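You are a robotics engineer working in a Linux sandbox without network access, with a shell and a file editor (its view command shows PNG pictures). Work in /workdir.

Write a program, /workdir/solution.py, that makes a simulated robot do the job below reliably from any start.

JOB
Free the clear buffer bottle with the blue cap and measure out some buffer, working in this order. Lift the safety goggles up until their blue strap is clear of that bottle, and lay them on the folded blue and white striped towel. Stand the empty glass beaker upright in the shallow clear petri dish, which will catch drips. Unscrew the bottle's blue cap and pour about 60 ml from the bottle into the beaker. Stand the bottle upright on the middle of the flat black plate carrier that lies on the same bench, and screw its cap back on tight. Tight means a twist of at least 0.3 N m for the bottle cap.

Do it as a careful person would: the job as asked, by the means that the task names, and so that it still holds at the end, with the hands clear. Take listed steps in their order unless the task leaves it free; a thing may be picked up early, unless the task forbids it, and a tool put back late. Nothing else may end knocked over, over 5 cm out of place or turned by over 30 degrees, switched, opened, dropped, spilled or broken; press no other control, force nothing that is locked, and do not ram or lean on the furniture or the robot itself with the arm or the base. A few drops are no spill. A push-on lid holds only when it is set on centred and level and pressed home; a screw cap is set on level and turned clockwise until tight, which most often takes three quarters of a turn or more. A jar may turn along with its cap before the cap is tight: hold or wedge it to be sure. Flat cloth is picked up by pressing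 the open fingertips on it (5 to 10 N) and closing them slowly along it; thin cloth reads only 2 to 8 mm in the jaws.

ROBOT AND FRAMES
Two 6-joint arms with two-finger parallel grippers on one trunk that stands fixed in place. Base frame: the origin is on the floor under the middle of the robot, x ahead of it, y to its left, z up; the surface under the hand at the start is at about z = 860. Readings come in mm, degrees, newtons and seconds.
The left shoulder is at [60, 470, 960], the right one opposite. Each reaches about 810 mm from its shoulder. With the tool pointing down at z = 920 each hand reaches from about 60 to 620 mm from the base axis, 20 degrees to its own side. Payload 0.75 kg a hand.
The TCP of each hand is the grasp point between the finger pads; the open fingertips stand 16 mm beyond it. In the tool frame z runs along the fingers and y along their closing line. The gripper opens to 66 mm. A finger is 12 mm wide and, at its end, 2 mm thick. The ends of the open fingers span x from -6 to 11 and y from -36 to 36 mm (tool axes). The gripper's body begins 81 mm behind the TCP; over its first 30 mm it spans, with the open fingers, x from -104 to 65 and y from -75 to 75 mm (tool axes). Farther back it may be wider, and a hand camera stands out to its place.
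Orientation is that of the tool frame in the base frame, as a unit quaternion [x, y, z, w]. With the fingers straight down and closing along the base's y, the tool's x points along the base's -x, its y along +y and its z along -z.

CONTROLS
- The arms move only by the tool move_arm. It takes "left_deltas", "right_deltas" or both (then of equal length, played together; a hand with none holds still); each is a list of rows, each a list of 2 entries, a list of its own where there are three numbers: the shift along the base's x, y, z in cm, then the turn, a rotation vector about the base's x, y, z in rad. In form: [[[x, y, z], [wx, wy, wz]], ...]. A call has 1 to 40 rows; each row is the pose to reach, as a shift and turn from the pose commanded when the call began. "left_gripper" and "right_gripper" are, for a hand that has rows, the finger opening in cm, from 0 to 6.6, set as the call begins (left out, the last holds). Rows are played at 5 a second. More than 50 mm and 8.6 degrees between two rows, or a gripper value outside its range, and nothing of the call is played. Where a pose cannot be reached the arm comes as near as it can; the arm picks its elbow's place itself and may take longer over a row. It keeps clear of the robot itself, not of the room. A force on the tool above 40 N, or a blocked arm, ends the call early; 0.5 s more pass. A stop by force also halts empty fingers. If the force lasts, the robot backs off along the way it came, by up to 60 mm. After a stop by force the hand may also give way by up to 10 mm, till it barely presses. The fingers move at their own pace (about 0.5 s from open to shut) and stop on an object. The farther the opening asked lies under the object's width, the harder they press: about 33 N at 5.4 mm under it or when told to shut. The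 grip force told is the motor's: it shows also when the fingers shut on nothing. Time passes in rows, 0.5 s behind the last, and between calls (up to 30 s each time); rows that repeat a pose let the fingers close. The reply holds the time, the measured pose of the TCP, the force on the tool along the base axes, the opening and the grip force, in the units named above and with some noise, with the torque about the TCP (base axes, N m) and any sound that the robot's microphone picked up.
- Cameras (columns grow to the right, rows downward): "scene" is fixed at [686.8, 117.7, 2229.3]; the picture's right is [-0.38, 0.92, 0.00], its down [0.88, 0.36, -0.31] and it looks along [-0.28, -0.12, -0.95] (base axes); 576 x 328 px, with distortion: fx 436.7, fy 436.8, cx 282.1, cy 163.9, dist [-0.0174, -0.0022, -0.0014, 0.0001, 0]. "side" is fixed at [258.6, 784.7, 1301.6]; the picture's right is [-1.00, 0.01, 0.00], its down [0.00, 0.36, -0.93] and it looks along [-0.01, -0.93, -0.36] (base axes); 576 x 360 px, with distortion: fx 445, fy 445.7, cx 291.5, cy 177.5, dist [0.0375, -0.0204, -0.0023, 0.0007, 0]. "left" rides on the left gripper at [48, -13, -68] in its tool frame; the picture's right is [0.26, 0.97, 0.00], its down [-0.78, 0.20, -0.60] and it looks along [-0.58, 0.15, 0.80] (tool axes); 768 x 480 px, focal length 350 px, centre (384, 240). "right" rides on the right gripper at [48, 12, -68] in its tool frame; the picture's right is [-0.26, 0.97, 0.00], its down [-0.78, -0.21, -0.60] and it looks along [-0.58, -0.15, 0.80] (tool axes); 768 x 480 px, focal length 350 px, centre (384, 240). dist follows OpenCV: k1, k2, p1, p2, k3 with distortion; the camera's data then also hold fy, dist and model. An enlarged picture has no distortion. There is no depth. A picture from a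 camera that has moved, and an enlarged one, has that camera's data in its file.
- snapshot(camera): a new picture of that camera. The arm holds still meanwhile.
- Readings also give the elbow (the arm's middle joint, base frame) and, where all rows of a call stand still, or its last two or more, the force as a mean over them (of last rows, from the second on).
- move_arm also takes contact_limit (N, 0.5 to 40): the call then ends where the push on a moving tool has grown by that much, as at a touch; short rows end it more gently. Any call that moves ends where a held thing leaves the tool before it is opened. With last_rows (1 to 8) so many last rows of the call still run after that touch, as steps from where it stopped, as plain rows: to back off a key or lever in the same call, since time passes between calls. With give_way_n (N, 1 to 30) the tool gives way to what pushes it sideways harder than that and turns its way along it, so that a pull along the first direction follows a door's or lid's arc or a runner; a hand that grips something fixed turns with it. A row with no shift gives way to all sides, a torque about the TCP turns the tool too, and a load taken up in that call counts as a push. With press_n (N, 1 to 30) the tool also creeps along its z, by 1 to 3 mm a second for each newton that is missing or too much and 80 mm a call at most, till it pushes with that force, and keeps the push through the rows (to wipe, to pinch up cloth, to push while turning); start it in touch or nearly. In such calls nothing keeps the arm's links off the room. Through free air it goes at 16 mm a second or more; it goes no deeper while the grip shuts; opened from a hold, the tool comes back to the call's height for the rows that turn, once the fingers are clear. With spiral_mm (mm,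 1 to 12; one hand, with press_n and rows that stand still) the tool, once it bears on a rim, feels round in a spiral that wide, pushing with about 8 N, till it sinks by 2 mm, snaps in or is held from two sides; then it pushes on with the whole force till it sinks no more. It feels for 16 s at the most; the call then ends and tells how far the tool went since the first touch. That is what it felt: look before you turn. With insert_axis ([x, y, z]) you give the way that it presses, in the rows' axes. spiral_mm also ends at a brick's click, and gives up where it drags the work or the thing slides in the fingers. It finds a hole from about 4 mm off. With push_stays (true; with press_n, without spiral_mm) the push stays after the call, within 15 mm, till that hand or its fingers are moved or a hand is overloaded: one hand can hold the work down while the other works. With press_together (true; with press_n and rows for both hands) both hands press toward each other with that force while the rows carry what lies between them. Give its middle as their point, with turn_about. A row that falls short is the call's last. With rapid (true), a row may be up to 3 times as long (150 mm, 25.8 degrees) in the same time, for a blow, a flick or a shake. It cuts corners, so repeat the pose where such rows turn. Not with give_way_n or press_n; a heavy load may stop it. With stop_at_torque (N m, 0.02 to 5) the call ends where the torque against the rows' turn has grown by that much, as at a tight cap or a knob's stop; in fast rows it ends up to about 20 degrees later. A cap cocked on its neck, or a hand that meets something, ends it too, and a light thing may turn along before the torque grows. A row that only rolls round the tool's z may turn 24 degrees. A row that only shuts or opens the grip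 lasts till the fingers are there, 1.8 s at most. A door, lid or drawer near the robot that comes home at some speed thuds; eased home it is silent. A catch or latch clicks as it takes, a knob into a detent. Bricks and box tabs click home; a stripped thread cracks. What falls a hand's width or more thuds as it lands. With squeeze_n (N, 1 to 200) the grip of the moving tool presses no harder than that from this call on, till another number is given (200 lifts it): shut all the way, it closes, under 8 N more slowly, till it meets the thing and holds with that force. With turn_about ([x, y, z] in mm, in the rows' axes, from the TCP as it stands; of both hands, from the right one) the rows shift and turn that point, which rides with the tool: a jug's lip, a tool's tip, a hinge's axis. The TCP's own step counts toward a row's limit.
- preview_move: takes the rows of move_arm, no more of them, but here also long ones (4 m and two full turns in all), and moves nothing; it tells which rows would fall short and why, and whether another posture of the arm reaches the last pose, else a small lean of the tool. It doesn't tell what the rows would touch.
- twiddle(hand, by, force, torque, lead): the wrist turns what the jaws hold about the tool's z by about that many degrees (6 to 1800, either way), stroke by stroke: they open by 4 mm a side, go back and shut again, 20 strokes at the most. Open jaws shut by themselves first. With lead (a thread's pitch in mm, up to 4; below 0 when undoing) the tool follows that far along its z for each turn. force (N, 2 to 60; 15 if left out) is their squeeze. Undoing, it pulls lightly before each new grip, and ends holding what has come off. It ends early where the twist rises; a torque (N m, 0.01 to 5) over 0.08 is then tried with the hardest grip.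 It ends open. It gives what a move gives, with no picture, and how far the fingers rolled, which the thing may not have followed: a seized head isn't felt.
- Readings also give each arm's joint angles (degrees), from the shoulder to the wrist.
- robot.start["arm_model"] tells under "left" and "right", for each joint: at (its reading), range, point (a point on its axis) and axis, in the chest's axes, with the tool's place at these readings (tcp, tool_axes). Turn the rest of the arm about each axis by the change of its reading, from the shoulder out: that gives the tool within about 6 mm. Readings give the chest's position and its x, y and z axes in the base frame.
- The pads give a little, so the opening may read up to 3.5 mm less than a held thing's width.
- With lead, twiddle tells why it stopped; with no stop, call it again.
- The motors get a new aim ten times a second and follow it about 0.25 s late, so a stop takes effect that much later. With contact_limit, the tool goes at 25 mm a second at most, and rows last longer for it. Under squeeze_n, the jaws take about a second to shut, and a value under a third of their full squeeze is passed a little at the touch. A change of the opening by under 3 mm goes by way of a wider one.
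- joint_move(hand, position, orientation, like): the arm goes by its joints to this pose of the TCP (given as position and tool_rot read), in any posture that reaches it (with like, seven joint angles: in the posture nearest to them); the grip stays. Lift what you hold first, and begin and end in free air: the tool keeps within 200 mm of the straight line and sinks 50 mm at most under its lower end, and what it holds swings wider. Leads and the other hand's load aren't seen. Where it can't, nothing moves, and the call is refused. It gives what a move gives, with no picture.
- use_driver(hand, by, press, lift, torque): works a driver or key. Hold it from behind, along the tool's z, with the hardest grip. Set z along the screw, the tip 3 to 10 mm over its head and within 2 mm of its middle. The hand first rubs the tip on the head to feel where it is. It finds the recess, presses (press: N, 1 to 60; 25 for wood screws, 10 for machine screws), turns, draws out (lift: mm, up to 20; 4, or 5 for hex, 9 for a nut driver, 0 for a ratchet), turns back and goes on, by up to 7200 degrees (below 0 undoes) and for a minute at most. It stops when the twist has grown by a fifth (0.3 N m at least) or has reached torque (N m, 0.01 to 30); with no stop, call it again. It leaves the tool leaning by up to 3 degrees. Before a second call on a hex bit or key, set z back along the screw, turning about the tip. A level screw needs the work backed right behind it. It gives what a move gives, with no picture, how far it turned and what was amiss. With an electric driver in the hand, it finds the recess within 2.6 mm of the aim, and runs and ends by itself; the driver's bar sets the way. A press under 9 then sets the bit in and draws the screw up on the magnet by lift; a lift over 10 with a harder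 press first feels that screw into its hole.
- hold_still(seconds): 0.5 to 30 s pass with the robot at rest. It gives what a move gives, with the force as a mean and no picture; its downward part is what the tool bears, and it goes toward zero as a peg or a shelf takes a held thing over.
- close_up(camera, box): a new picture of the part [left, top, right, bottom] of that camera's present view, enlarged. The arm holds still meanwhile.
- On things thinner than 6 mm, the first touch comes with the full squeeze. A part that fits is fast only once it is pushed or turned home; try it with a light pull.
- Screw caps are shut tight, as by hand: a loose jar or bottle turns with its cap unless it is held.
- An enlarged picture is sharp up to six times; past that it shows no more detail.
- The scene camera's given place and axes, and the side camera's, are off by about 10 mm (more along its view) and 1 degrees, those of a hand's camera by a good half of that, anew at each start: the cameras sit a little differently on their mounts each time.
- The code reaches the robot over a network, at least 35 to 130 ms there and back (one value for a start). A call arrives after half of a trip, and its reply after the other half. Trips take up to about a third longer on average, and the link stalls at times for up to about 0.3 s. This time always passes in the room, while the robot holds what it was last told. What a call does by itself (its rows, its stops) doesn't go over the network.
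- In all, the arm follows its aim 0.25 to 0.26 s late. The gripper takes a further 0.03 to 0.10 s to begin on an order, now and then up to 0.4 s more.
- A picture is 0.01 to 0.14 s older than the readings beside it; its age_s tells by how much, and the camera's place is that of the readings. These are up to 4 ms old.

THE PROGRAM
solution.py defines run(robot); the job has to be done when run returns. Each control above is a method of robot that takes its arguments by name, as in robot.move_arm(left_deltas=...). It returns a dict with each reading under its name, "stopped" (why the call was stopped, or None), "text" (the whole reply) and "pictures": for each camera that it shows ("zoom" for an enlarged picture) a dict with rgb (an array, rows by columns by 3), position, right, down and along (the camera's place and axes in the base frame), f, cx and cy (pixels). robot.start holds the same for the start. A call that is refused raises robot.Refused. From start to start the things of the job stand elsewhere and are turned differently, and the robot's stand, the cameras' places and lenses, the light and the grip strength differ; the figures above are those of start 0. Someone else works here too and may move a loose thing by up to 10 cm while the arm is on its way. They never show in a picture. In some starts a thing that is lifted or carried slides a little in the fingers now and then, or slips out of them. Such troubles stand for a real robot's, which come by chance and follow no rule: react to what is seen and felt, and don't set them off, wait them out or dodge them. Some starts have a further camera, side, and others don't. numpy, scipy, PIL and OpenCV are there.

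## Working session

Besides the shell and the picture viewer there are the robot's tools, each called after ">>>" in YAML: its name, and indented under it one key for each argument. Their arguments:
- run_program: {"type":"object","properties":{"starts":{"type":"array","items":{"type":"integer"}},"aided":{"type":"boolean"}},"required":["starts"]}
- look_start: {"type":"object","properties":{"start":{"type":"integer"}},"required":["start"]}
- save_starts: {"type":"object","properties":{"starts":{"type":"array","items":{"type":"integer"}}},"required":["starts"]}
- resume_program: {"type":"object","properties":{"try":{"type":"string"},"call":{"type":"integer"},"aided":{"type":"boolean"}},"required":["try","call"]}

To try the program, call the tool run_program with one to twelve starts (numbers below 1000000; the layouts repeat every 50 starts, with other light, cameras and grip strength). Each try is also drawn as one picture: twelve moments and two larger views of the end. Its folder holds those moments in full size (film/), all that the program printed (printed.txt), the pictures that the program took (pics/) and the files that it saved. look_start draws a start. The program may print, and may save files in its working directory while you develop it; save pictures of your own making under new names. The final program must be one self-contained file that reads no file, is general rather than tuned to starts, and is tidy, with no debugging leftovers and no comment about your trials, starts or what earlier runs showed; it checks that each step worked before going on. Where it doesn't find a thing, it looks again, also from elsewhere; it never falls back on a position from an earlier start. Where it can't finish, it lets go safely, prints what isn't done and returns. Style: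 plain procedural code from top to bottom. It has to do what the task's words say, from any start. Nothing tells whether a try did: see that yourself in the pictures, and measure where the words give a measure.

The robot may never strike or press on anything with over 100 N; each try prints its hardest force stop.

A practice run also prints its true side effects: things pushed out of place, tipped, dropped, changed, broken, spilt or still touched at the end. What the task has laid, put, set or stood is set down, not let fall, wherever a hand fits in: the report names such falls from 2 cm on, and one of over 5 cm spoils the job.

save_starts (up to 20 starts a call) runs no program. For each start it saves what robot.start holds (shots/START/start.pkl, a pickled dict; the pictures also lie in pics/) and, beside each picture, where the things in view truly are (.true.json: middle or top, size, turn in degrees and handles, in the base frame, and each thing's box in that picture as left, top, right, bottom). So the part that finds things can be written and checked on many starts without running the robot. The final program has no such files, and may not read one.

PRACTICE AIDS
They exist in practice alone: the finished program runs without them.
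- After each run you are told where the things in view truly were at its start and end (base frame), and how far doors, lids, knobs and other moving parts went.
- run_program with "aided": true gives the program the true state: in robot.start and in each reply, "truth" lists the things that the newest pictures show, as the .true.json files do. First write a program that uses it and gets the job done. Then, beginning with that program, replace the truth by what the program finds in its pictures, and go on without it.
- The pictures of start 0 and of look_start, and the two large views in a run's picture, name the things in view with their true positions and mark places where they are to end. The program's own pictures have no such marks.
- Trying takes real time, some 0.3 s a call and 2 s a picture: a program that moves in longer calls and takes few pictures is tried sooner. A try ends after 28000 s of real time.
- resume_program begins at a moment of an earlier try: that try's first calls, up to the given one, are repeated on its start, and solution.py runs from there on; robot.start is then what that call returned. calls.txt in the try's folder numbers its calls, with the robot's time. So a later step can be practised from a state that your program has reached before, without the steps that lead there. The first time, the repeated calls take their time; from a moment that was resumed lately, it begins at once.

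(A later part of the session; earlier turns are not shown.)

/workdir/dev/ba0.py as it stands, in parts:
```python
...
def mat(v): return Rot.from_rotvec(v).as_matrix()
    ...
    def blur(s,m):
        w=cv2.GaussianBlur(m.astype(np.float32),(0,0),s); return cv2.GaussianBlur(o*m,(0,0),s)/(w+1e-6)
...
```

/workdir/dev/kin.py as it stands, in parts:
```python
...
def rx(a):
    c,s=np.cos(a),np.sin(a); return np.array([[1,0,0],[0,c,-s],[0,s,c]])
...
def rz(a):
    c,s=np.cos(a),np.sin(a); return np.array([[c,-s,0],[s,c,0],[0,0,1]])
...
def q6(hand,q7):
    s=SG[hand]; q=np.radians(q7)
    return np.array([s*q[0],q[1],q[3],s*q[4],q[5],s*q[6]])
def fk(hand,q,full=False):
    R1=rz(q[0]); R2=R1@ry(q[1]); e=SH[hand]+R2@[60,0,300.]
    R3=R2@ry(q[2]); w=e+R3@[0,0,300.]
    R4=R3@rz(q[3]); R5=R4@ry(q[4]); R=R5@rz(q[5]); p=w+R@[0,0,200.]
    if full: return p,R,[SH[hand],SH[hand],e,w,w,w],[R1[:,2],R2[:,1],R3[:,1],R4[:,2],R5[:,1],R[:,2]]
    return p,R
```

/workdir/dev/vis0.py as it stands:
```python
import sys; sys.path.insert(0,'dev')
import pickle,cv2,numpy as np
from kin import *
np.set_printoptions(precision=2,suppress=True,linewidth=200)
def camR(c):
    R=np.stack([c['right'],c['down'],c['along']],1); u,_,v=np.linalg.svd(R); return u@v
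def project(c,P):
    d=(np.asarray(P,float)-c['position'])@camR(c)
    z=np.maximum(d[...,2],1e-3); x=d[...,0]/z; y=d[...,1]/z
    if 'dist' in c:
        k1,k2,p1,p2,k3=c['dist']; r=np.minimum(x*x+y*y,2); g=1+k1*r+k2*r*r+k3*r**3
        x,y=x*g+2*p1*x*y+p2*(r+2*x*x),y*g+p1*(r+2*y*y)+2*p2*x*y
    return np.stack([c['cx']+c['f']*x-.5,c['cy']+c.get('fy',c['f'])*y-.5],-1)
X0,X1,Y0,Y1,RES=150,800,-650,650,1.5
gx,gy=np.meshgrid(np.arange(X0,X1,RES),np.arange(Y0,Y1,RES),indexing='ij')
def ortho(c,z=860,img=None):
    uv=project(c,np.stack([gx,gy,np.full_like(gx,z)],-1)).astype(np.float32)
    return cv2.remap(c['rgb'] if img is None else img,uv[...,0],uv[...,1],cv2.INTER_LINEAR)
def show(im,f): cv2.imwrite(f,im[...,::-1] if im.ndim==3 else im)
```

View /workdir/pics/m1.png

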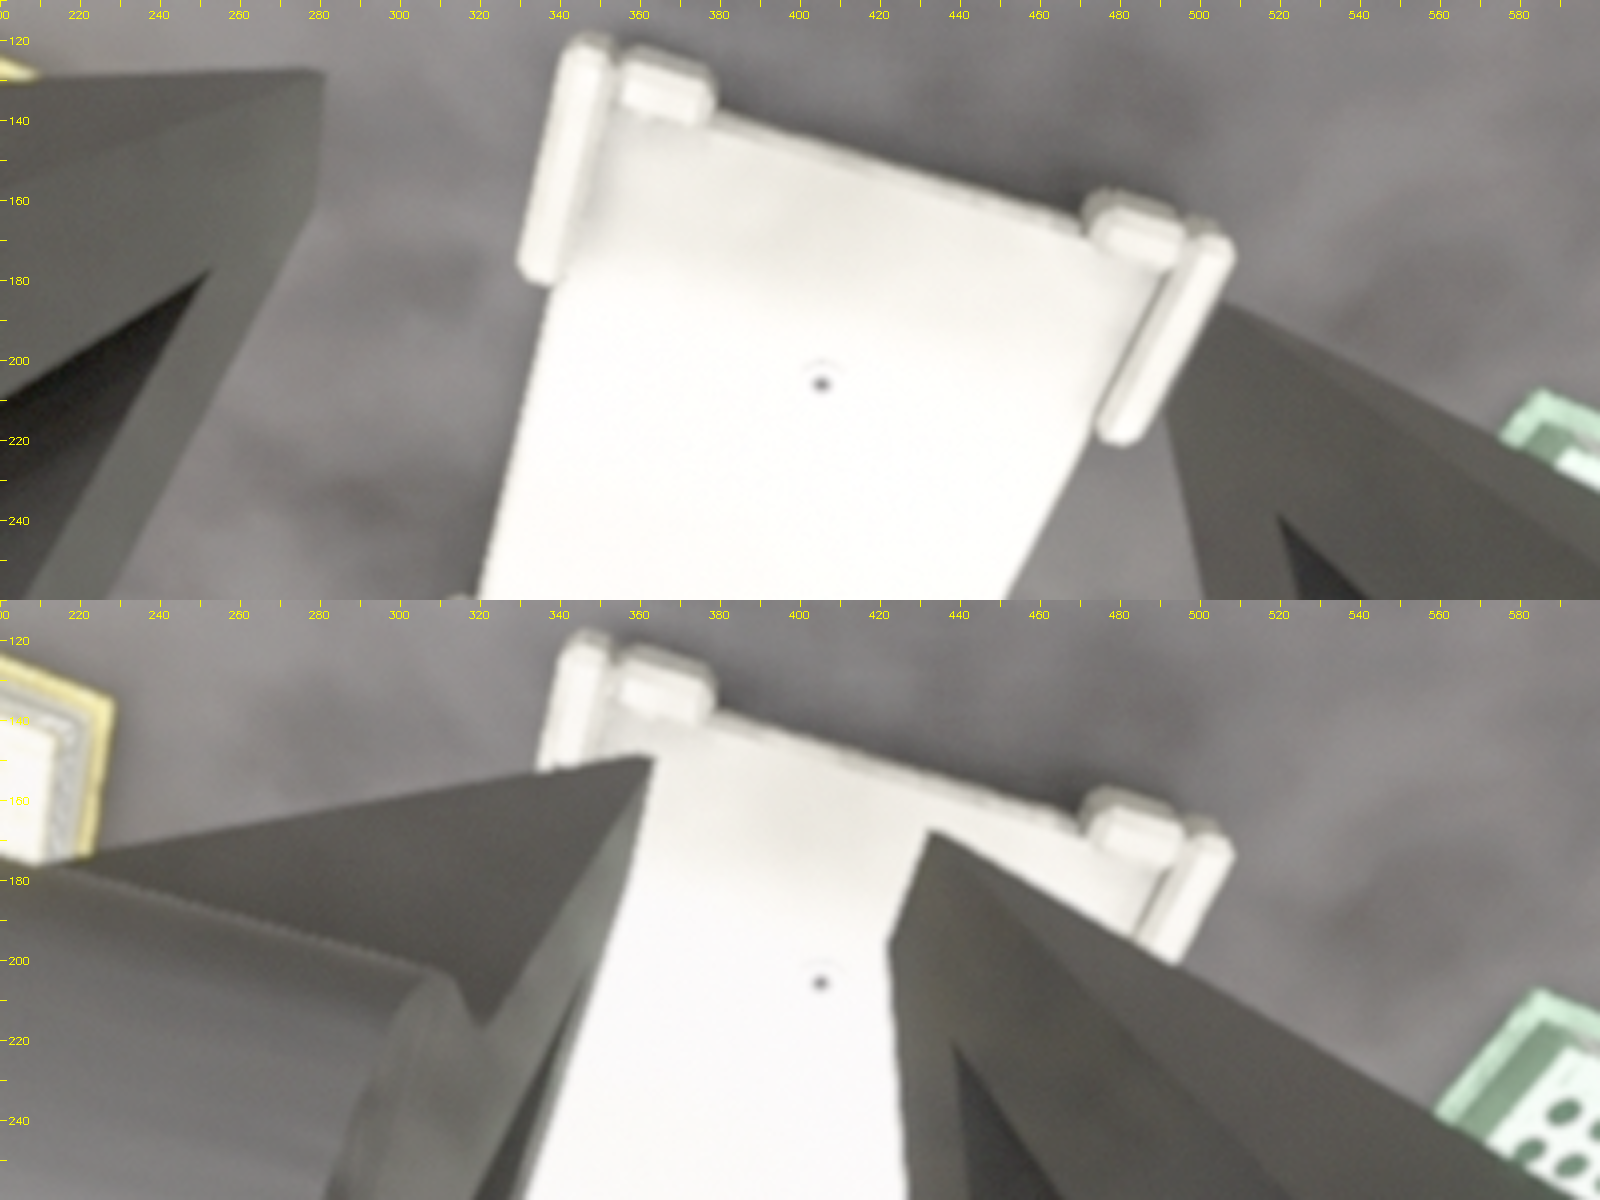

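```bash
cd /workdir; cat > dev/fing0.py <<'E'
from ba0 import *
L=pickle.load(open('runs/005_start2/log.pkl','rb'))
r=[r for t,r in L if t=='snap' and 'left' in r['pictures']][0]; c=r['pictures']['left']; st=r['state']
p,R=fk('left',q6('left',st['left_joint angles']))
pc=np.array([49.79,-13.02,-67.89])+[-3.93,-2.96,-11.07]; Rc=mat(np.radians([.38,.39,-2.56]))@R.T@camR(c)
obs={'A':[(-1,66,281.5,128),(1,66,504,184),(-1,20.1,363.7,149.7),(1,20.1,432,167)],
'B':[(-1,66,278.5,163),(1,66,490,210),(-1,20.1,358,179),(1,20.1,422,196)],
'C':[(-1,66,253,177),(1,66,519.5,237.5),(-1,20.1,346,204.5),(1,20.1,438.5,220)]}
def res(x):
    out=[]
    for k,o in enumerate(obs.values()):
        for s,g,u,v in o:
            P=np.array([x[3*k],x[9]+s*(g/2+x[3*k+1]),x[3*k+2]]); d=(rz(x[10])@rx(x[11])@P-pc)@Rc
            out+=[384+c['f']*d[0]/d[2]-u,240+c['f']*d[1]/d[2]-v]
    return out
o=least_squares(res,np.zeros(12)); print(o.x[:9].reshape(3,3),o.x[9],np.degrees(o.x[10:]),o.fun, c['f'])
print(R.T@camR(c))
for s in range(8):
    st=pickle.load(open(f'shots/{s}/start.pkl','rb'))
    for h in('left','right'):
        c=st['pictures'][h]; R=Rot.from_quat(st[h+'_tool_rot']).as_matrix()
        print(s,h,R.T@(c['position']-st[h+'_position']),np.round(R.T@camR(c),3).T.ravel(),c['f'],c['rgb'].shape)
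E
python3 dev/fing0.py
```

```text
[[ 8.6   0.14 15.87]
 [-0.93 -0.09 15.31]
 [ 2.01  2.11 -2.58]] 0.07610639694863208 [-2.89  0.62] [-0.19  1.07  0.16 -0.02 -0.04 -0.34  0.   -0.8   0.33 -1.1   0.44  0.99 -0.74  1.09 -0.81 -1.07 -0.26  2.45 -0.44  1.06  0.99 -4.13  0.43  0.78] 349.8
[[ 0.26 -0.77 -0.58]
 [ 0.97  0.21  0.15]
 [ 0.   -0.6   0.8 ]]
0 left [ 48.22 -11.95 -69.21] [ 0.26  0.97  0.   -0.78  0.2  -0.6  -0.58  0.15  0.8 ] 349.8 (480, 768, 3)
0 right [ 47.74  13.   -67.02] [-0.26  0.97 -0.   -0.78 -0.21 -0.6  -0.58 -0.15  0.8 ] 349.8 (480, 768, 3)
1 left [ 47.92 -13.28 -69.09] [ 0.26  0.97 -0.   -0.78  0.2  -0.6  -0.58  0.15  0.8 ] 349.8 (480, 768, 3)
1 right [ 47.98  12.31 -67.21] [-0.25  0.97 -0.   -0.78 -0.2  -0.6  -0.58 -0.15  0.8 ] 349.8 (480, 768, 3)
2 left [ 50.14 -13.16 -67.41] [ 0.26  0.97  0.   -0.78  0.21 -0.6  -0.58  0.15  0.8 ] 349.8 (480, 768, 3)
2 right [ 47.96  13.11 -67.11] [-0.26  0.97  0.   -0.78 -0.2  -0.6  -0.58 -0.15  0.8 ] 349.8 (480, 768, 3)
3 left [ 46.92 -13.28 -69.3 ] [ 0.26  0.97 -0.   -0.78  0.2  -0.59 -0.57  0.15  0.8 ] 349.8 (480, 768, 3)
3 right [ 47.48  11.75 -66.7 ] [-0.26  0.97 -0.   -0.78 -0.21 -0.6  -0.58 -0.15  0.8 ] 349.8 (480, 768, 3)
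4 left [ 48.42 -12.35 -69.21] [ 0.26  0.97 -0.   -0.78  0.2  -0.6  -0.58  0.15  0.8 ] 349.8 (480, 768, 3)
4 right [ 47.84  12.9  -67.02] [-0.26  0.97 -0.   -0.78 -0.21 -0.6  -0.58 -0.15  0.8 ] 349.8 (480, 768, 3)
5 left [ 47.72 -13.38 -68.6 ] [ 0.26  0.97  0.   -0.78  0.2  -0.6  -0.58  0.15  0.8 ] 349.8 (480, 768, 3)
5 right [ 50.26  12.78 -65.  ] [-0.26  0.97  0.   -0.78 -0.21 -0.6  -0.58 -0.15  0.8 ] 349.8 (480, 768, 3)
6 left [ 47.25 -13.24 -69.12] [ 0.26  0.97  0.   -0.78  0.21 -0.6  -0.58  0.15  0.8 ] 349.8 (480, 768, 3)
6 right [ 47.74  12.16 -67.23] [-0.26  0.97 -0.   -0.78 -0.2  -0.6  -0.58 -0.15  0.8 ] 349.8 (480, 768, 3)
7 left [ 48.39 -12.44 -69.11] [ 0.26  0.97 -0.   -0.78  0.2  -0.6  -0.58  0.15  0.8 ] 349.8 (480, 768, 3)
7 right [ 48.08  13.22 -67.05] [-0.26  0.97 -0.   -0.78 -0.21 -0.6  -0.58 -0.15  0.8 ] 349.8 (480, 768, 3)
```

```bash
cd /workdir; mkdir -p src; cat > src/a_arm.py <<'E'
import itertools

import cv2
import numpy as np
from scipy.optimize import least_squares
from scipy.spatial.transform import Rotation

# Lengths are in mm, in the base frame. A pose is a pair (position, rotation matrix).
BENCH = 860.0
UP = np.array([0.0, 0.0, 1.0])
HANDS = ("left", "right")
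SHOULDER = {"left": np.array([60.0, 470.0, 960.0]), "right": np.array([60.0, -470.0, 960.0])}
UPPER_ARM = np.array([60.0, 0.0, 300.0])
FOREARM, HAND_LENGTH = 300.0, 200.0
JOINT_LOW = np.radians([-175, -104, 14, -175, -105, -175])
JOINT_HIGH = np.radians([175, 70, 160, 175, 126, 175])

# The robot, its newest readings, and the calibration found at this start.
now = {}
joint_offset = {}
mount = {}


class Trouble(Exception):
    """A step did not work."""


# ---------------------------------------------------------------- geometry

def rot(vector):
    return cv2.Rodrigues(np.asarray(vector, float))[0]


def rotvec(matrix):
    return Rotation.from_matrix(matrix).as_rotvec()


def rot_y(angle):
    c, s = np.cos(angle), np.sin(angle)
    return np.array([[c, 0, s], [0, 1, 0], [-s, 0, c]])


def rot_z(angle):
    c, s = np.cos(angle), np.sin(angle)
    return np.array([[c, -s, 0], [s, c, 0], [0, 0, 1]])


def length(vector):
    return float(np.linalg.norm(vector))


def unit(vector):
    return np.asarray(vector, float) / length(vector)


def degrees_between(a, b):
    return float(np.degrees(np.arccos(np.clip((np.sum(a * b) - 1) / 2, -1, 1))))


def heading(vector):
    return float(np.degrees(np.arctan2(vector[1], vector[0])))


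def level(degrees):
    return rot_z(np.radians(degrees))[:, 0]


def at(point, z):
    return np.array([point[0], point[1], z], float)


def tool(towards, pitch, roll=0.0):
    """Fingers pointing to a heading, raised by pitch from straight down, and rolled."""
    return rot_z(np.radians(towards)) @ rot_y(np.radians(180 - pitch)) @ rot_z(np.radians(roll))


def compose(a, b):
    return a[0] + a[1] @ b[0], a[1] @ b[1]


def inverse(a):
    return -a[1].T @ a[0], a[1].T


def place(pose, points):
    return np.asarray(points, float) @ pose[1].T + pose[0]


def shifted(pose, shift):
    return pose[0] + shift, pose[1]


def turned(pose, point, vector):
    turn = rot(vector)
    return point + turn @ (pose[0] - point), turn @ pose[1]


# ---------------------------------------------------------------- kinematics

def links(hand, q):
    upper = rot_z(q[0]) @ rot_y(q[1])
    elbow = SHOULDER[hand] + upper @ UPPER_ARM
    fore = upper @ rot_y(q[2])
    wrist = elbow + fore[:, 2] * FOREARM
    axes = fore @ rot_z(q[3]) @ rot_y(q[4]) @ rot_z(q[5])
    return elbow, wrist, (wrist + axes[:, 2] * HAND_LENGTH, axes)


def forward(hand, q):
    return links(hand, q)[2]


def postures(hand, pose):
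    """The elbow-up joint angles that reach a pose."""
    wrist = pose[0] - pose[1][:, 2] * HAND_LENGTH - SHOULDER[hand]
    upper, crook = length(UPPER_ARM), np.arctan2(UPPER_ARM[0], UPPER_ARM[2])
    cosine = (wrist @ wrist - upper ** 2 - FOREARM ** 2) / (2 * upper * FOREARM)
    if abs(cosine) > 1:
        return []
    bend = np.arccos(cosine)
    lean = np.arctan2(np.hypot(*wrist[:2]), wrist[2])
    lean -= np.arctan2(FOREARM * np.sin(bend), upper + FOREARM * cosine)
    swing = np.arctan2(wrist[1], wrist[0])
    m = (rot_z(swing) @ rot_y(lean + bend)).T @ pose[1]
    found = [np.array([swing, lean - crook, bend + crook, np.arctan2(s * m[1, 2], s * m[0, 2]),
                       s * np.arccos(np.clip(m[2, 2], -1, 1)), np.arctan2(s * m[2, 1], -s * m[2, 0])])
             for s in (1, -1)]
    return [q for q in found if joint_room(hand, q) > 0]


def joint_room(hand, q):
    """Degrees left to the nearest joint end."""
    motor = q - joint_offset[hand]
    return float(np.degrees(min((motor - JOINT_LOW).min(), (JOINT_HIGH - motor).min())))


def nearest_posture(hand, pose, q):
    return min(postures(hand, pose), key=lambda other: np.abs(other - q).sum(), default=None)


def motor_angles(hand):
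    side = -1 if hand == "left" else 1
    return np.radians(now[hand + "_joint angles"])[[0, 1, 3, 4, 5, 6]] * [side, 1, 1, side, 1, side]


def joints(hand):
    return motor_angles(hand) + joint_offset[hand]


def reading(hand):
    return np.array(now[hand + "_position"]), Rotation.from_quat(now[hand + "_tool_rot"]).as_matrix()


def correction(hand, motor, offset):
    """What takes a pose as the motors tell it to the true pose."""
    return compose(forward(hand, motor + offset), inverse(forward(hand, motor)))


def pose_of(hand):
    return compose(correction(hand, motor_angles(hand), joint_offset[hand]), reading(hand))


def gap(hand):
    return now[hand + "_finger_gap"]

E
cat > src/b_move.py <<'E'

# ---------------------------------------------------------------- motion

def call(control, **arguments):
    reply = getattr(now["robot"], control)(**arguments)
    now.update({key: value for key, value in reply.items() if key.startswith(HANDS) or key == "time"})
    return reply


def play(hand, path, rest=1, **options):
    """Run through true joint angles, one row each. Returns why the arm stopped early, or None."""
    poses = [forward(hand, q - joint_offset[hand]) for q in path]
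    poses += poses[-1:] * rest
    origin = reading(hand)
    for first in range(0, len(poses), 40):
        rows, last = [], origin
        for pose in poses[first:first + 40]:
            rows.append([((pose[0] - origin[0]) / 10).tolist(), rotvec(pose[1] @ origin[1].T).tolist()])
            last = pose
        stopped = call("move_arm", **{hand + "_deltas": rows}, **options)["stopped"]
        if stopped:
            return stopped
        origin = last
    return None


def between(a, b, step, turn):
    """Poses on the straight way from a to b, without a."""
    vector = rotvec(b[1] @ a[1].T)
    count = int(max(1, np.ceil(length(b[0] - a[0]) / step), np.ceil(np.degrees(length(vector)) / turn)))
    return [(a[0] + (b[0] - a[0]) * k / count, rot(vector * k / count) @ a[1]) for k in range(1, count + 1)]


def track(hand, poses, q):
    """Joint angles that follow close poses from q on without a jump, or None."""
    path = []
    for pose in poses:
        following = nearest_posture(hand, pose, q)
        if following is None or np.abs(following - q).max() > 0.6:
            return None
        q = following
        path.append(q)
    return path


def joint_line(hand, a, b, step=40.0, turn=7.0):
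    """Joint angles on the even way from a to b, without a, close enough to be rows."""
    poses = [forward(hand, a + (b - a) * k / 12) for k in range(13)]
    longest = max(max(length(p[0] - n[0]) / step, degrees_between(p[1], n[1]) / turn)
                  for p, n in zip(poses, poses[1:]))
    count = int(max(1, np.ceil(12 * longest), np.ceil(np.degrees(np.abs(b - a).max()) / (1.5 * turn))))
    return [a + (b - a) * k / count for k in range(1, count + 1)]


def slide(hand, pose, step=20.0, turn=4.0, **options):
    """Move straight to a true pose. Returns why the arm stopped early, or None."""
    path = track(hand, between(pose_of(hand), pose, step, turn), joints(hand))
    if path is None:
        raise Trouble(f"the {hand} arm cannot follow a straight way")
    return play(hand, path, **options)


def miss(hand, pose):
    actual = pose_of(hand)
    return length(actual[0] - pose[0]), degrees_between(actual[1], pose[1])


def grip(hand, opening, rows=4, **options):
    still = [[[0, 0, 0], [0, 0, 0]]] * rows
    call("move_arm", **{hand + "_deltas": still, hand + "_gripper": opening / 10}, **options)
    return gap(hand)

E
cat > src/c_cam.py <<'E'

# ---------------------------------------------------------------- cameras

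# A finger's tip edge, a point on each silhouette edge that leaves it, and its hull, as
# (x, distance outward from the jaw's face, z) in the tool frame.
TIP_OUTLINE = np.array([[11.0, 10.5, -3.0], [8.6, 0.8, 15.9], [8.6, 0.0, 15.9], [-0.9, 0.0, 15.4], [-8.0, 4.0, -20.0]])
FINGER_HULL = np.array([[9, 0, 16], [-1, 0, 16], [9, 2, 16], [-1, 2, 16], [-17, 8, -60], [-17, 30, -60],
                        [20, 7, -42], [20, 30, -42], [25, 8, -55], [25, 30, -55]], float)


def finger(points, side, opening):
    return (points + [0, opening / 2, 0]) * [1, side, 1]


def told_pose(picture):
    axes = np.stack([picture["right"], picture["down"], picture["along"]], 1)
    return np.array(picture["position"], float), Rotation.from_matrix(axes).as_matrix()


def make_view(camera, picture):
    view = dict(picture, camera=camera, told=told_pose(picture))
    if camera in HANDS:
        view.update(motor=motor_angles(camera), gap=gap(camera),
                    reading=compose(view["told"], inverse(mount[camera, "told"])))
    view["pose"] = true_camera(view, joint_offset, mount)
    return view


def true_camera(view, offsets, mounts):
    camera = view["camera"]
    if camera not in HANDS:
        return compose(view["told"], mounts[camera])
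    hand = compose(correction(camera, view["motor"], offsets[camera]), view["reading"])
    return compose(hand, mounts[camera])


def snapshot(camera):
    return make_view(camera, call("snapshot", camera=camera)["pictures"][camera])


def project(view, points, pose=None):
    """Pixel places (column, row) of points; those behind the camera land far outside."""
    local = place(inverse(pose or view["pose"]), points)
    x, y = np.moveaxis(local[..., :2] / np.maximum(local[..., 2:], 1e-3), -1, 0)
    if "dist" in view:
        k1, k2, p1, p2, k3 = view["dist"]
        r = np.minimum(x * x + y * y, 2.0)
        gain = 1 + r * (k1 + r * (k2 + r * k3))
        x, y = x * gain + 2 * p1 * x * y + p2 * (r + 2 * x * x), y * gain + p1 * (r + 2 * y * y) + 2 * p2 * x * y
    pixels = np.stack([view["cx"] + view["f"] * x, view["cy"] + view.get("fy", view["f"]) * y], -1)
    return np.clip(pixels - 0.5, -3e4, 3e4)


def sample(image, pixels):
    flat = pixels.reshape(pixels.shape[0], -1, 2).astype(np.float32)
    values = cv2.remap(image, flat, None, cv2.INTER_LINEAR)
    return values.reshape(pixels.shape[:-1] + image.shape[2:])


def close_up(camera, centre, radius):
    """An enlarged view of a ball of space."""
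    whole = now["whole", camera]
    if camera in HANDS:
        whole = dict(whole, pose=compose(pose_of(camera), mount[camera]))
    height, width = whole["rgb"].shape[:2]
    depth = max(place(inverse(whole["pose"]), centre)[2], 1.0)
    half = np.clip(radius * whole["f"] / depth, height / 12, height / 2) * np.array([width / height, 1])
    middle = np.clip(project(whole, centre), half, [width, height] - half)
    box = np.round(np.r_[middle - half, middle + half]).astype(int).tolist()
    return make_view(camera, call("close_up", camera=camera, box=box)["pictures"]["zoom"])


def past_fingers(view, margin):
    """Where a hand camera's own fingers, grown by a margin in pixels, do not hide the room."""
    clear = np.ones(view["rgb"].shape[:2], np.uint8)
    if view["camera"] in HANDS:
        for side in (-1, 1):
            pixels = project(view, finger(FINGER_HULL, side, view["gap"]), mount[view["camera"]])
            hull = cv2.convexHull(np.round(pixels).astype(np.int32))
            cv2.fillConvexPoly(clear, hull, 0)
            cv2.polylines(clear, [hull], True, 0, int(2 * margin + 1))
    return clear > 0


def log_grey(view, blur=0.7):
    return np.log(cv2.GaussianBlur(view["rgb"].astype(np.float32).mean(2), (0, 0), blur) + 8)


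def bench_grid(cell, z=BENCH):
    x, y = np.meshgrid(np.arange(150, 800, cell), np.arange(-620, 620, cell), indexing="ij")
    return np.stack([x, y, np.full_like(x, z, dtype=float)], -1)

E
cat > src/d_cal.py <<'E'

# ---------------------------------------------------------------- calibration

# For the left hand (mirrored for the right): TCP, heading, pitch and roll of each survey view.
SURVEY = [((330, 330, 1110), -25, 0, 0), ((420, 230, 1080), -35, -10, -70), ((330, 130, 1090), -50, 0, 10),
          ((400, -40, 1090), -60, 42, 165), ((300, 20, 1080), -25, 40, 150), ((370, 230, 1080), -75, 45, 100),
          ((300, 330, 1070), 15, 40, 140), ((380, 400, 1090), -10, 0, 60)]


def bench_pattern(view, cell, margin):
    """The bench's mottling as a view sees it, laid flat, and where it is usable."""
    grid = bench_grid(cell)
    colour = view["rgb"].astype(np.float32)
    plain = past_fingers(view, margin) & (np.ptp(colour, axis=2) < 0.25 * colour.max(2) + 8) & (colour.max(2) < 235)
    pixels = project(view, grid)
    ray = grid - view["pose"][0]
    footprint = (ray @ view["pose"][1][:, 2]) ** 2 / view["f"] / np.abs(ray[..., 2])
    usable = (sample(plain.astype(np.float32), pixels) > 0.99) & (footprint < 4)
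    flat = sample(log_grey(view), pixels)

    def smooth(image, mm):
        weight = cv2.GaussianBlur(usable.astype(np.float32), (0, 0), mm / cell)
        return cv2.GaussianBlur(image * usable, (0, 0), mm / cell) / (weight + 1e-6)

    edges = np.abs(smooth(flat, 1.0) - smooth(flat, 3.0)) > 0.055
    usable &= cv2.dilate(edges.astype(np.uint8), np.ones((int(10 / cell) | 1,) * 2)) == 0
    pattern = smooth(flat, 1.1 * cell) - smooth(flat, 6 * cell)
    pattern = np.clip(pattern / (np.sqrt(smooth(pattern ** 2, 18)) + 0.006), -2, 2) * usable
    return pattern.astype(np.float32), usable.astype(np.float32)


def match_patterns(a, b, search, half=15):
    """Grid places in pattern a and their likes in pattern b, as rows of (i, j, i, j)."""
    size, found = 2 * half + 1, []
    cover = [cv2.blur(usable, (size, size), borderType=cv2.BORDER_CONSTANT) for _, usable in (a, b)]
    wide = np.pad(b[0], search + half)
    for i, j in np.argwhere(((cover[0] > 0.6) & (cover[1] > 0.5))[half:-half:half, half:-half:half]) * half + half:
        patch, mask = (image[i - half:i + half + 1, j - half:j + half + 1] for image in a)
        window = wide[i:i + 2 * search + size, j:j + 2 * search + size]
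        energy = np.maximum(cv2.matchTemplate(window ** 2, mask, cv2.TM_CCORR), 0.4 * (patch ** 2).sum())
        score = cv2.matchTemplate(window, patch, cv2.TM_CCORR) / np.sqrt(energy * (patch ** 2).sum() + 1e-6)
        u, v = np.unravel_index(score.argmax(), score.shape)
        if score[u, v] > (0.6 if search > 8 else 0.72) and 0 < min(u, v) and max(u, v) < 2 * search:
            di, dj = peak_shift(score[u - 1:u + 2, v]), peak_shift(score[u, v - 1:v + 2])
            found.append([i, j, i + u + di - search, j + v + dj - search])
    found = np.array(found, np.float32).reshape(-1, 4)
    if search <= 8:
        return found
    if len(found) < 5:
        return found[:0]
    warp, agree = cv2.estimateAffine2D(found[:, :2].copy(), found[:, 2:].copy(), ransacReprojThreshold=1.8)
    if warp is None or agree.sum() < 5 or np.abs(warp[:, :2] - np.eye(2)).max() > 0.25:
        return found[:0]
    return found[agree[:, 0] > 0]


def peak_shift(three):
    return float((three[2] - three[0]) / (2 * max(2 * three[1] - three[0] - three[2], 1e-9)))


def find_fingertips(hand, views):
    """Pixel places of both tips: their outline is the one edge that stays put in all views."""
    slopes = [np.clip(np.stack(np.gradient(log_grey(view, 1.0))[::-1], -1), -0.1, 0.1) for view in views]
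    slope, view, tips = np.mean(slopes, 0), views[0], []
    shifts = np.stack(np.meshgrid(*[np.arange(-36, 36.1, 0.5)] * 2), -1).reshape(-1, 2)
    for side in (-1, 1):
        outline = project(view, finger(TIP_OUTLINE, side, view["gap"]), mount[hand])
        score = 0
        for a, b in (outline[0:2], outline[2:4], outline[3:5]):
            outward = -side * unit([b[1] - a[1], a[0] - b[0]])
            along = a + (b - a) * np.linspace(0.08, 0.92, 14)[:, None]
            score = score + sample(slope @ outward.astype(np.float32), along + shifts[:, None]).mean(1)
        tips.append(outline[2] + shifts[score.argmax()])
    return np.array(tips)


def calibration_from(x):
    offsets = {hand: np.radians(x[12 * k:12 * k + 6]) for k, hand in enumerate(HANDS)}
    mounts = {hand: compose(mount[hand, "told"], (x[12 * k + 6:12 * k + 9], rot(np.radians(x[12 * k + 9:12 * k + 12]))))
              for k, hand in enumerate(HANDS)}
    mounts["scene"] = x[24:27], rot(np.radians(x[27:30]))
    return offsets, mounts


def fit_calibration(x, views, index, rays, tips, softness):
    """Joint offsets and camera mounts under which matched rays meet on the bench."""
    spread = np.array([1, 1, 1, 2.5, 2.5, 2.5, 5, 5, 8, 0.7, 0.7, 0.7] * 2 + [8, 8, 16, 1, 1, 1])
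    sharpness = np.array([1.0 if view["camera"] in HANDS else 0.3 for view in views])[index]
    hand_views = {view["camera"]: view for view in views if view["camera"] in HANDS}

    def bench_errors(offsets, mounts):
        positions, axes = (np.array(part)[index] for part in zip(*[true_camera(v, offsets, mounts) for v in views]))
        way = np.einsum("nkij,nkj->nki", axes, rays)
        way *= (BENCH - positions[..., 2:]) / way[..., 2:]
        apart = np.diff((positions + way)[..., :2], axis=1)[:, 0]
        return apart * 500 / np.linalg.norm(np.linalg.norm(way, axis=2) * sharpness, axis=1)[:, None]

    def errors(x):
        offsets, mounts = calibration_from(x)
        tip_errors = [project(view, finger(TIP_OUTLINE[2], side, view["gap"]), mounts[hand]) - tip
                      for hand, view in hand_views.items() for side, tip in zip((-1, 1), tips[hand])]
        return np.r_[(bench_errors(offsets, mounts) * weight).ravel(), 2 * np.ravel(tip_errors), x / spread]

    for scale in softness:
        apart = np.linalg.norm(bench_errors(*calibration_from(x)), axis=1, keepdims=True)
        weight = 0.5 / np.sqrt(1 + (apart / scale) ** 2) / max(1, scale / 2)
        x = least_squares(errors, x, method="lm", max_nfev=70).x
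    return x, np.linalg.norm(bench_errors(*calibration_from(x)), axis=1)


def calibrate(views):
    """Find the joints' offsets and the cameras' true mounts. Returns whether the views agree."""
    x = np.zeros(30)
    for cell, search, margin, softness in [(2.5, 32, 25, (40, 15, 6, 3)), (2.5, 20, 12, (10, 5, 2)),
                                           (1.5, 6, 8, (3, 1)), (1.5, 4, 8, (1, 1))]:
        patterns = [bench_pattern(view, cell, margin) for view in views]
        index, rays = [], []
        for a, b in itertools.combinations(range(len(views)), 2):
            if views[a]["camera"] in HANDS or views[b]["camera"] in HANDS:
                for found in match_patterns(patterns[a], patterns[b], search):
                    points = [at(bench_origin + cell * part, BENCH) for part in (found[:2], found[2:])]
                    index.append([a, b])
                    rays.append([place(inverse(views[k]["pose"]), point) for k, point in zip((a, b), points)])
        if len(index) < 30:
            return False
        tips = {hand: find_fingertips(hand, [view for view in views if view["camera"] == hand]) for hand in HANDS}
        x, apart = fit_calibration(x, views, np.array(index), np.array(rays), tips, softness)
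        offsets, mounts = calibration_from(x)
        joint_offset.update(offsets)
        mount.update(mounts)
        for view in views:
            view["pose"] = true_camera(view, offsets, mounts)
        DEBUG('cal', cell, search, len(index), np.percentile(apart, [50, 75, 90]).round(2), x.round(2))
    cameras = np.array([view["camera"] for view in views])[np.array(index)[apart < 2]]
    shared = [np.sum((cameras == a).any(1) & (cameras == b).any(1) & (cameras[:, 0] != cameras[:, 1]))
              for a, b in itertools.combinations(HANDS + ("scene",), 2)]
    DEBUG('shared', shared, tips)
    return np.median(apart) < 1.5 and sorted(shared)[1] > 25


def begin(robot):
    now.clear()
    now.update({key: value for key, value in robot.start.items() if key.startswith(HANDS)}, robot=robot)
    mount["scene"] = np.zeros(3), np.eye(3)
    for hand in HANDS:
        joint_offset[hand] = np.zeros(6)
        mount[hand] = mount[hand, "told"] = compose(inverse(reading(hand)), told_pose(robot.start["pictures"][hand]))
    for camera in HANDS + ("scene",):
        now["whole", camera] = make_view(camera, robot.start["pictures"][camera])

E
sed -i 's/^def bench_grid(cell, z=BENCH):/bench_origin = np.array([150.0, -620.0])\n\n\ndef bench_grid(cell, z=BENCH):/' src/c_cam.py
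cat > dev/dbg.py <<'E'

import pickle, time as _time
np.set_printoptions(precision=2, suppress=True, linewidth=220)
LOG=[]
def DEBUG(*a): print('[%.0f]'%now.get('time',0),*a)
def keep(tag,v): LOG.append((tag,v)); return v
def save():
    pickle.dump({'log':LOG,'offset':joint_offset,'mount':mount,'now':{k:v for k,v in now.items() if k!='robot'}},open('log.pkl','wb'))
def restore(robot,run):
    d=pickle.load(open('/workdir/runs/%s/log.pkl'%run,'rb'))
    joint_offset.update(d['offset']); mount.update(d['mount']); now.update(d['now']); now['robot']=robot
    call('hold_still',seconds=0.5)
def truth(r,name):
    return [t for t in r['truth'] if t['name']==name and ('centre' in t or name=='bench carrier')][0]
def jgo(hand,pose,q=None,**kw):
    q=nearest_posture(hand,pose,joints(hand) if q is None else np.radians(q))
    assert q is not None,'no ik'
    return play(hand,joint_line(hand,joints(hand),q),**kw)
E
cat > dev/exp3.py <<'E'
def run(robot):
    begin(robot); keep('start',robot.start)
    views=[]
    jgo('right',(np.array([300,-470,1160.]),tool(0,0)))
    for hand,s in(('left',1),('right',-1)):
        for p,a,b,c in SURVEY:
            pose=(np.array(p,float)*[1,s,1],tool(a*s,b,c*s))
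            jgo(hand,pose,[0,0,90,0,90,0],rest=2); DEBUG(hand,np.degrees(joints(hand)).round(),miss(hand,pose))
            views.append(snapshot(hand))
        jgo(hand,(np.array([150,s*650,1160.]),tool(s*60,0)),[0,0,90,0,90,0])
    for y in(-250,0,250): views.append(close_up('scene',np.array([440,y,BENCH]),220))
    keep('views',[dict(v) for v in views])
    t=_time.time(); print(calibrate(views),_time.time()-t)
    save()
E
cat > dev/build.sh <<'E'
cd /workdir; cat src/*.py dev/dbg.py "$@" > solution.py; python3 -m py_compile solution.py; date
E
bash dev/build.sh dev/exp3.py; python3 - <<'E'
from solution import *
joint_offset['left']=np.zeros(6)
for p,a,b,c in SURVEY: print([np.degrees(q).round() for q in postures('left',(np.array(p,float),tool(a,b,c)))])
print([np.degrees(q).round() for q in postures('left',(np.array([150,650,1160.]),tool(60,0)))])
import pickle
L=pickle.load(open('runs/005_start2/log.pkl','rb'))
ims=[]
mount['left']=(np.array([46.6,-13.65,-79]),rot(np.radians([.38,.39,.33]))@Rotation.from_matrix(np.array([[.2588,.9659,0],[-.775,.2077,-.597],[-.5766,.1545,.802]]).T).as_matrix())
for r in [r for t,r in L if t=='snap' and 'left' in r['pictures']][:4]:
    v=dict(r['pictures']['left'],camera='left',gap=r['state']['left_finger_gap'])
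    im=(255*(v['rgb'][...,::-1]/255.)**.6).astype(np.uint8); m=past_fingers(v,0).astype(np.uint8)
    im[cv2.morphologyEx(m,cv2.MORPH_GRADIENT,np.ones((2,2)))>0]=(0,255,0)
    for s in(-1,1): cv2.polylines(im,[np.round(project(v,finger(TIP_OUTLINE,s,v['gap']),mount['left'])).astype(np.int32)],False,(0,0,255))
    ims.append(im)
cv2.imwrite('pics/m1.png',np.vstack([np.hstack(ims[:2]),np.hstack(ims[2:])]))
E
```

```text
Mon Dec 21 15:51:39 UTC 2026
[array([-27., -10.,  91.,   0.,  98.,  -2.])]
[array([-34.,  24.,  54.,   0., 113., -69.])]
[array([-52.,  16.,  63.,   0., 101.,   8.])]
[array([-55.,  25.,  59.,  -4.,  54., 171.])]
[array([-73.,  11.,  81.,  32.,  63.,  94.]), array([ -73.,   11.,   81., -148.,  -63.,  -86.])]
[array([-21., -12., 111., -42.,  59., 169.]), array([-21., -12., 111., 138., -59., -11.])]
[array([-56., -28., 124.,  39.,  74.,  61.]), array([ -56.,  -28.,  124., -141.,  -74., -119.])]
[array([-12.,  -6.,  91.,   0.,  95.,  58.])]
[array([ 63., -26.,  96.,  -0., 110.,   3.])]
```

View /workdir/pics/m1.png

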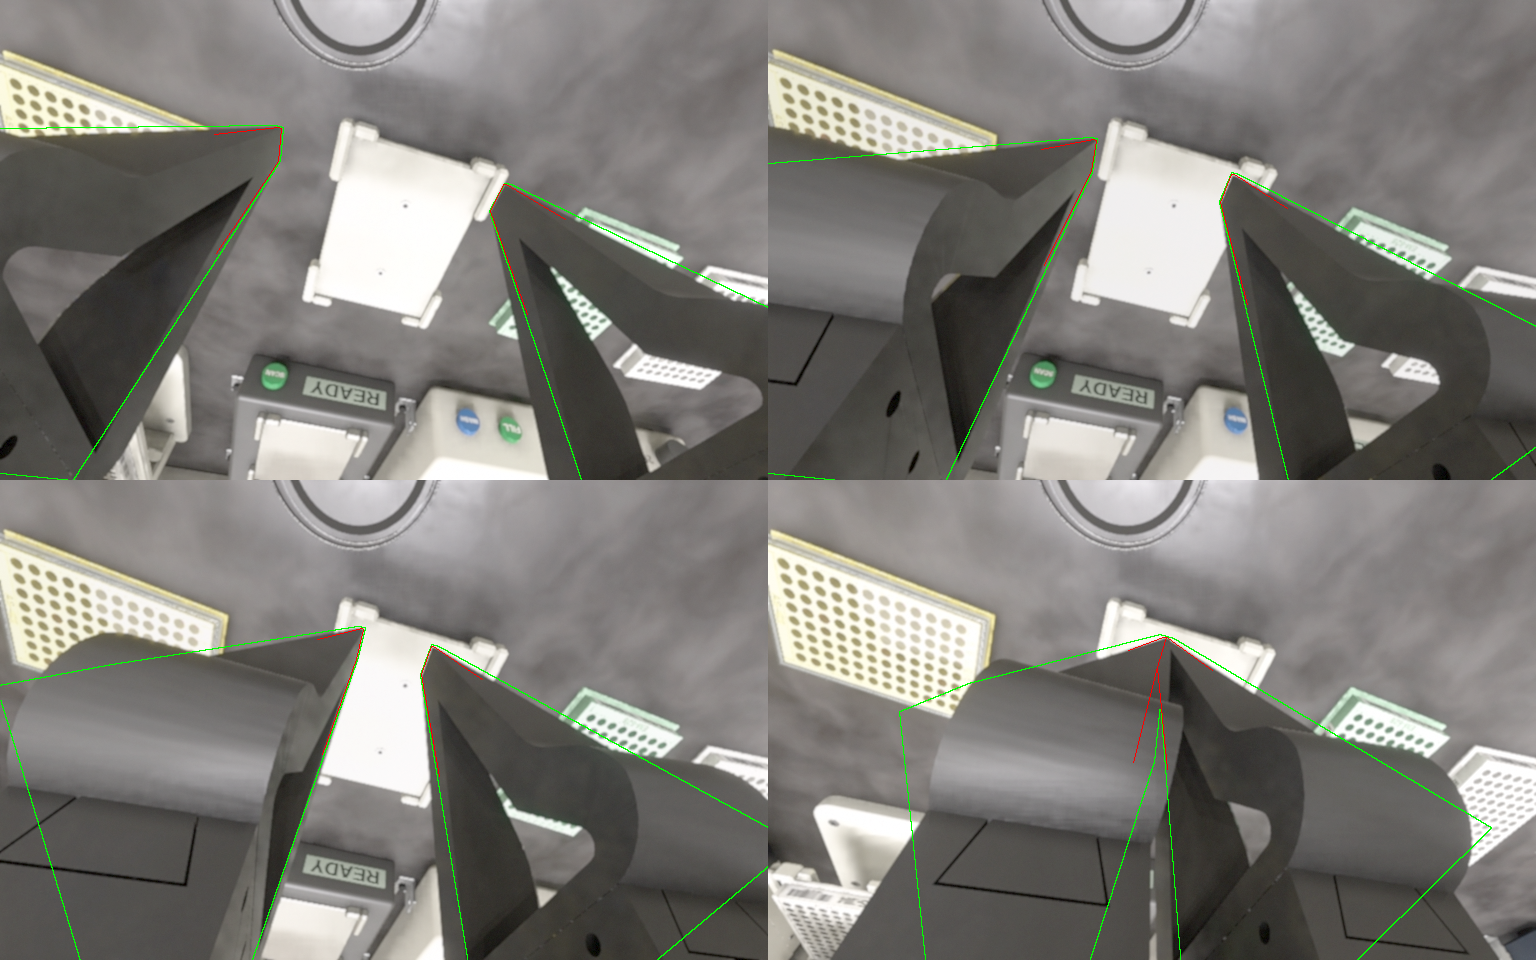

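```bash
cd /workdir; python3 - <<'E'
from solution import *
M=(np.array([46.6,-13.65,-79]),rot(np.radians([.38,.39,.33]))@Rotation.from_matrix(np.array([[.2588,.9659,0],[-.775,.2077,-.597],[-.5766,.1545,.802]]).T).as_matrix())
v=dict(f=349.8,cx=384.5,cy=240.5)
pts={'A':[(-1,66,281.5,128),(1,66,504,184),(-1,20.1,363.7,149.7),(1,20.1,432,167)],
'B':[(-1,66,278.5,163),(1,66,490,210),(-1,20.1,358,179),(1,20.1,422,196)]}
top=[(-1,66,200,129.7),(-1,66,275,126.9),(1,66,576,219),(1,66,510,186.6),(-1,20.1,222,173.5),(-1,20.1,358,148.7),(1,20.1,560,238),(1,20.1,486,196.3)]
far=[(-1,66,227,260),(-1,66,116,480),(1,66,501,260),(1,66,548,480),(-1,20.1,331.5,260),(1,20.1,427,260),(1,20.1,443,480)]
def res(x):
    m=compose(M,(x[:3],rot(np.radians(x[3:6])))); A=np.array([8.6,x[6],15.9]);B=np.array([x[7],x[6],x[8]]);A2=np.array([x[9],x[10],15.9]);T=np.array([x[11],x[12],-3]);F=np.array([x[13],x[14],-20]); r=[]
    for P,o in((A,pts['A']),(B,pts['B'])):
        for s,g,a,b in o: r+=list(project(v,finger(P,s,g),m)-[a,b])
    for P,Q,o in((A2,T,top),(B,F,far)):
        for s,g,a,b in o:
            p,q=project(v,finger(np.array([P,Q]),s,g),m); d=unit(q-p); e=np.array([a,b])-p; r.append(d[0]*e[1]-d[1]*e[0])
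    return np.r_[r,x[:3]/.5,x[3:6]/.1,(x[8]-15.9)/.5,(x[9]-8.6)/.2]
o=least_squares(res,[0,0,0,0,0,0,0,-1,15.4,8.6,.8,11,10,-8,4]); print(o.x,o.fun)
E
```

```text
[ -0.25  -0.02  -0.17  -0.02   0.04   0.07   0.19  -1.2   15.89   8.61   1.51  12.48   9.72 -13.42   3.25] [ 0.32  0.8   0.49  0.44  0.06 -0.42  0.31 -0.6   0.41 -1.61  0.61  1.36 -1.44  0.72 -0.26 -0.9   0.56  0.72 -0.01  0.4  -0.02 -0.36  0.06  0.55  1.   -1.05 -0.02 -0.1   0.76 -0.54 -0.56 -0.5  -0.05 -0.33 -0.19  0.39
  0.73 -0.02  0.03]
```

```bash
cd /workdir; python3 - <<'E'
import re
s=open('src/c_cam.py').read()
s=re.sub(r"TIP_OUTLINE = .*\n","TIP_OUTLINE = np.array([[12.5, 9.6, -3], [8.6, 1.4, 15.9], [8.6, 0.1, 15.9], [-1.2, 0.1, 15.9], [-13.4, 3.2, -20]])\n",s)
s=re.sub(r"FINGER_HULL = .*\n.*\n","FINGER_HULL = np.array([[9, 0, 16], [-1.5, 0, 16], [9, 2, 16], [-1.5, 2, 16], [-28, 6, -62], [-28, 30, -62],\n                        [27, 5, -45], [27, 28, -45], [30, 5, -55], [30, 28, -55], [25, 5, -66], [25, 30, -66]], float)\n",s)
open('src/c_cam.py','w').write(s)
E
bash dev/build.sh dev/exp3.py
```

```text
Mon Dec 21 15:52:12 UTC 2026
```

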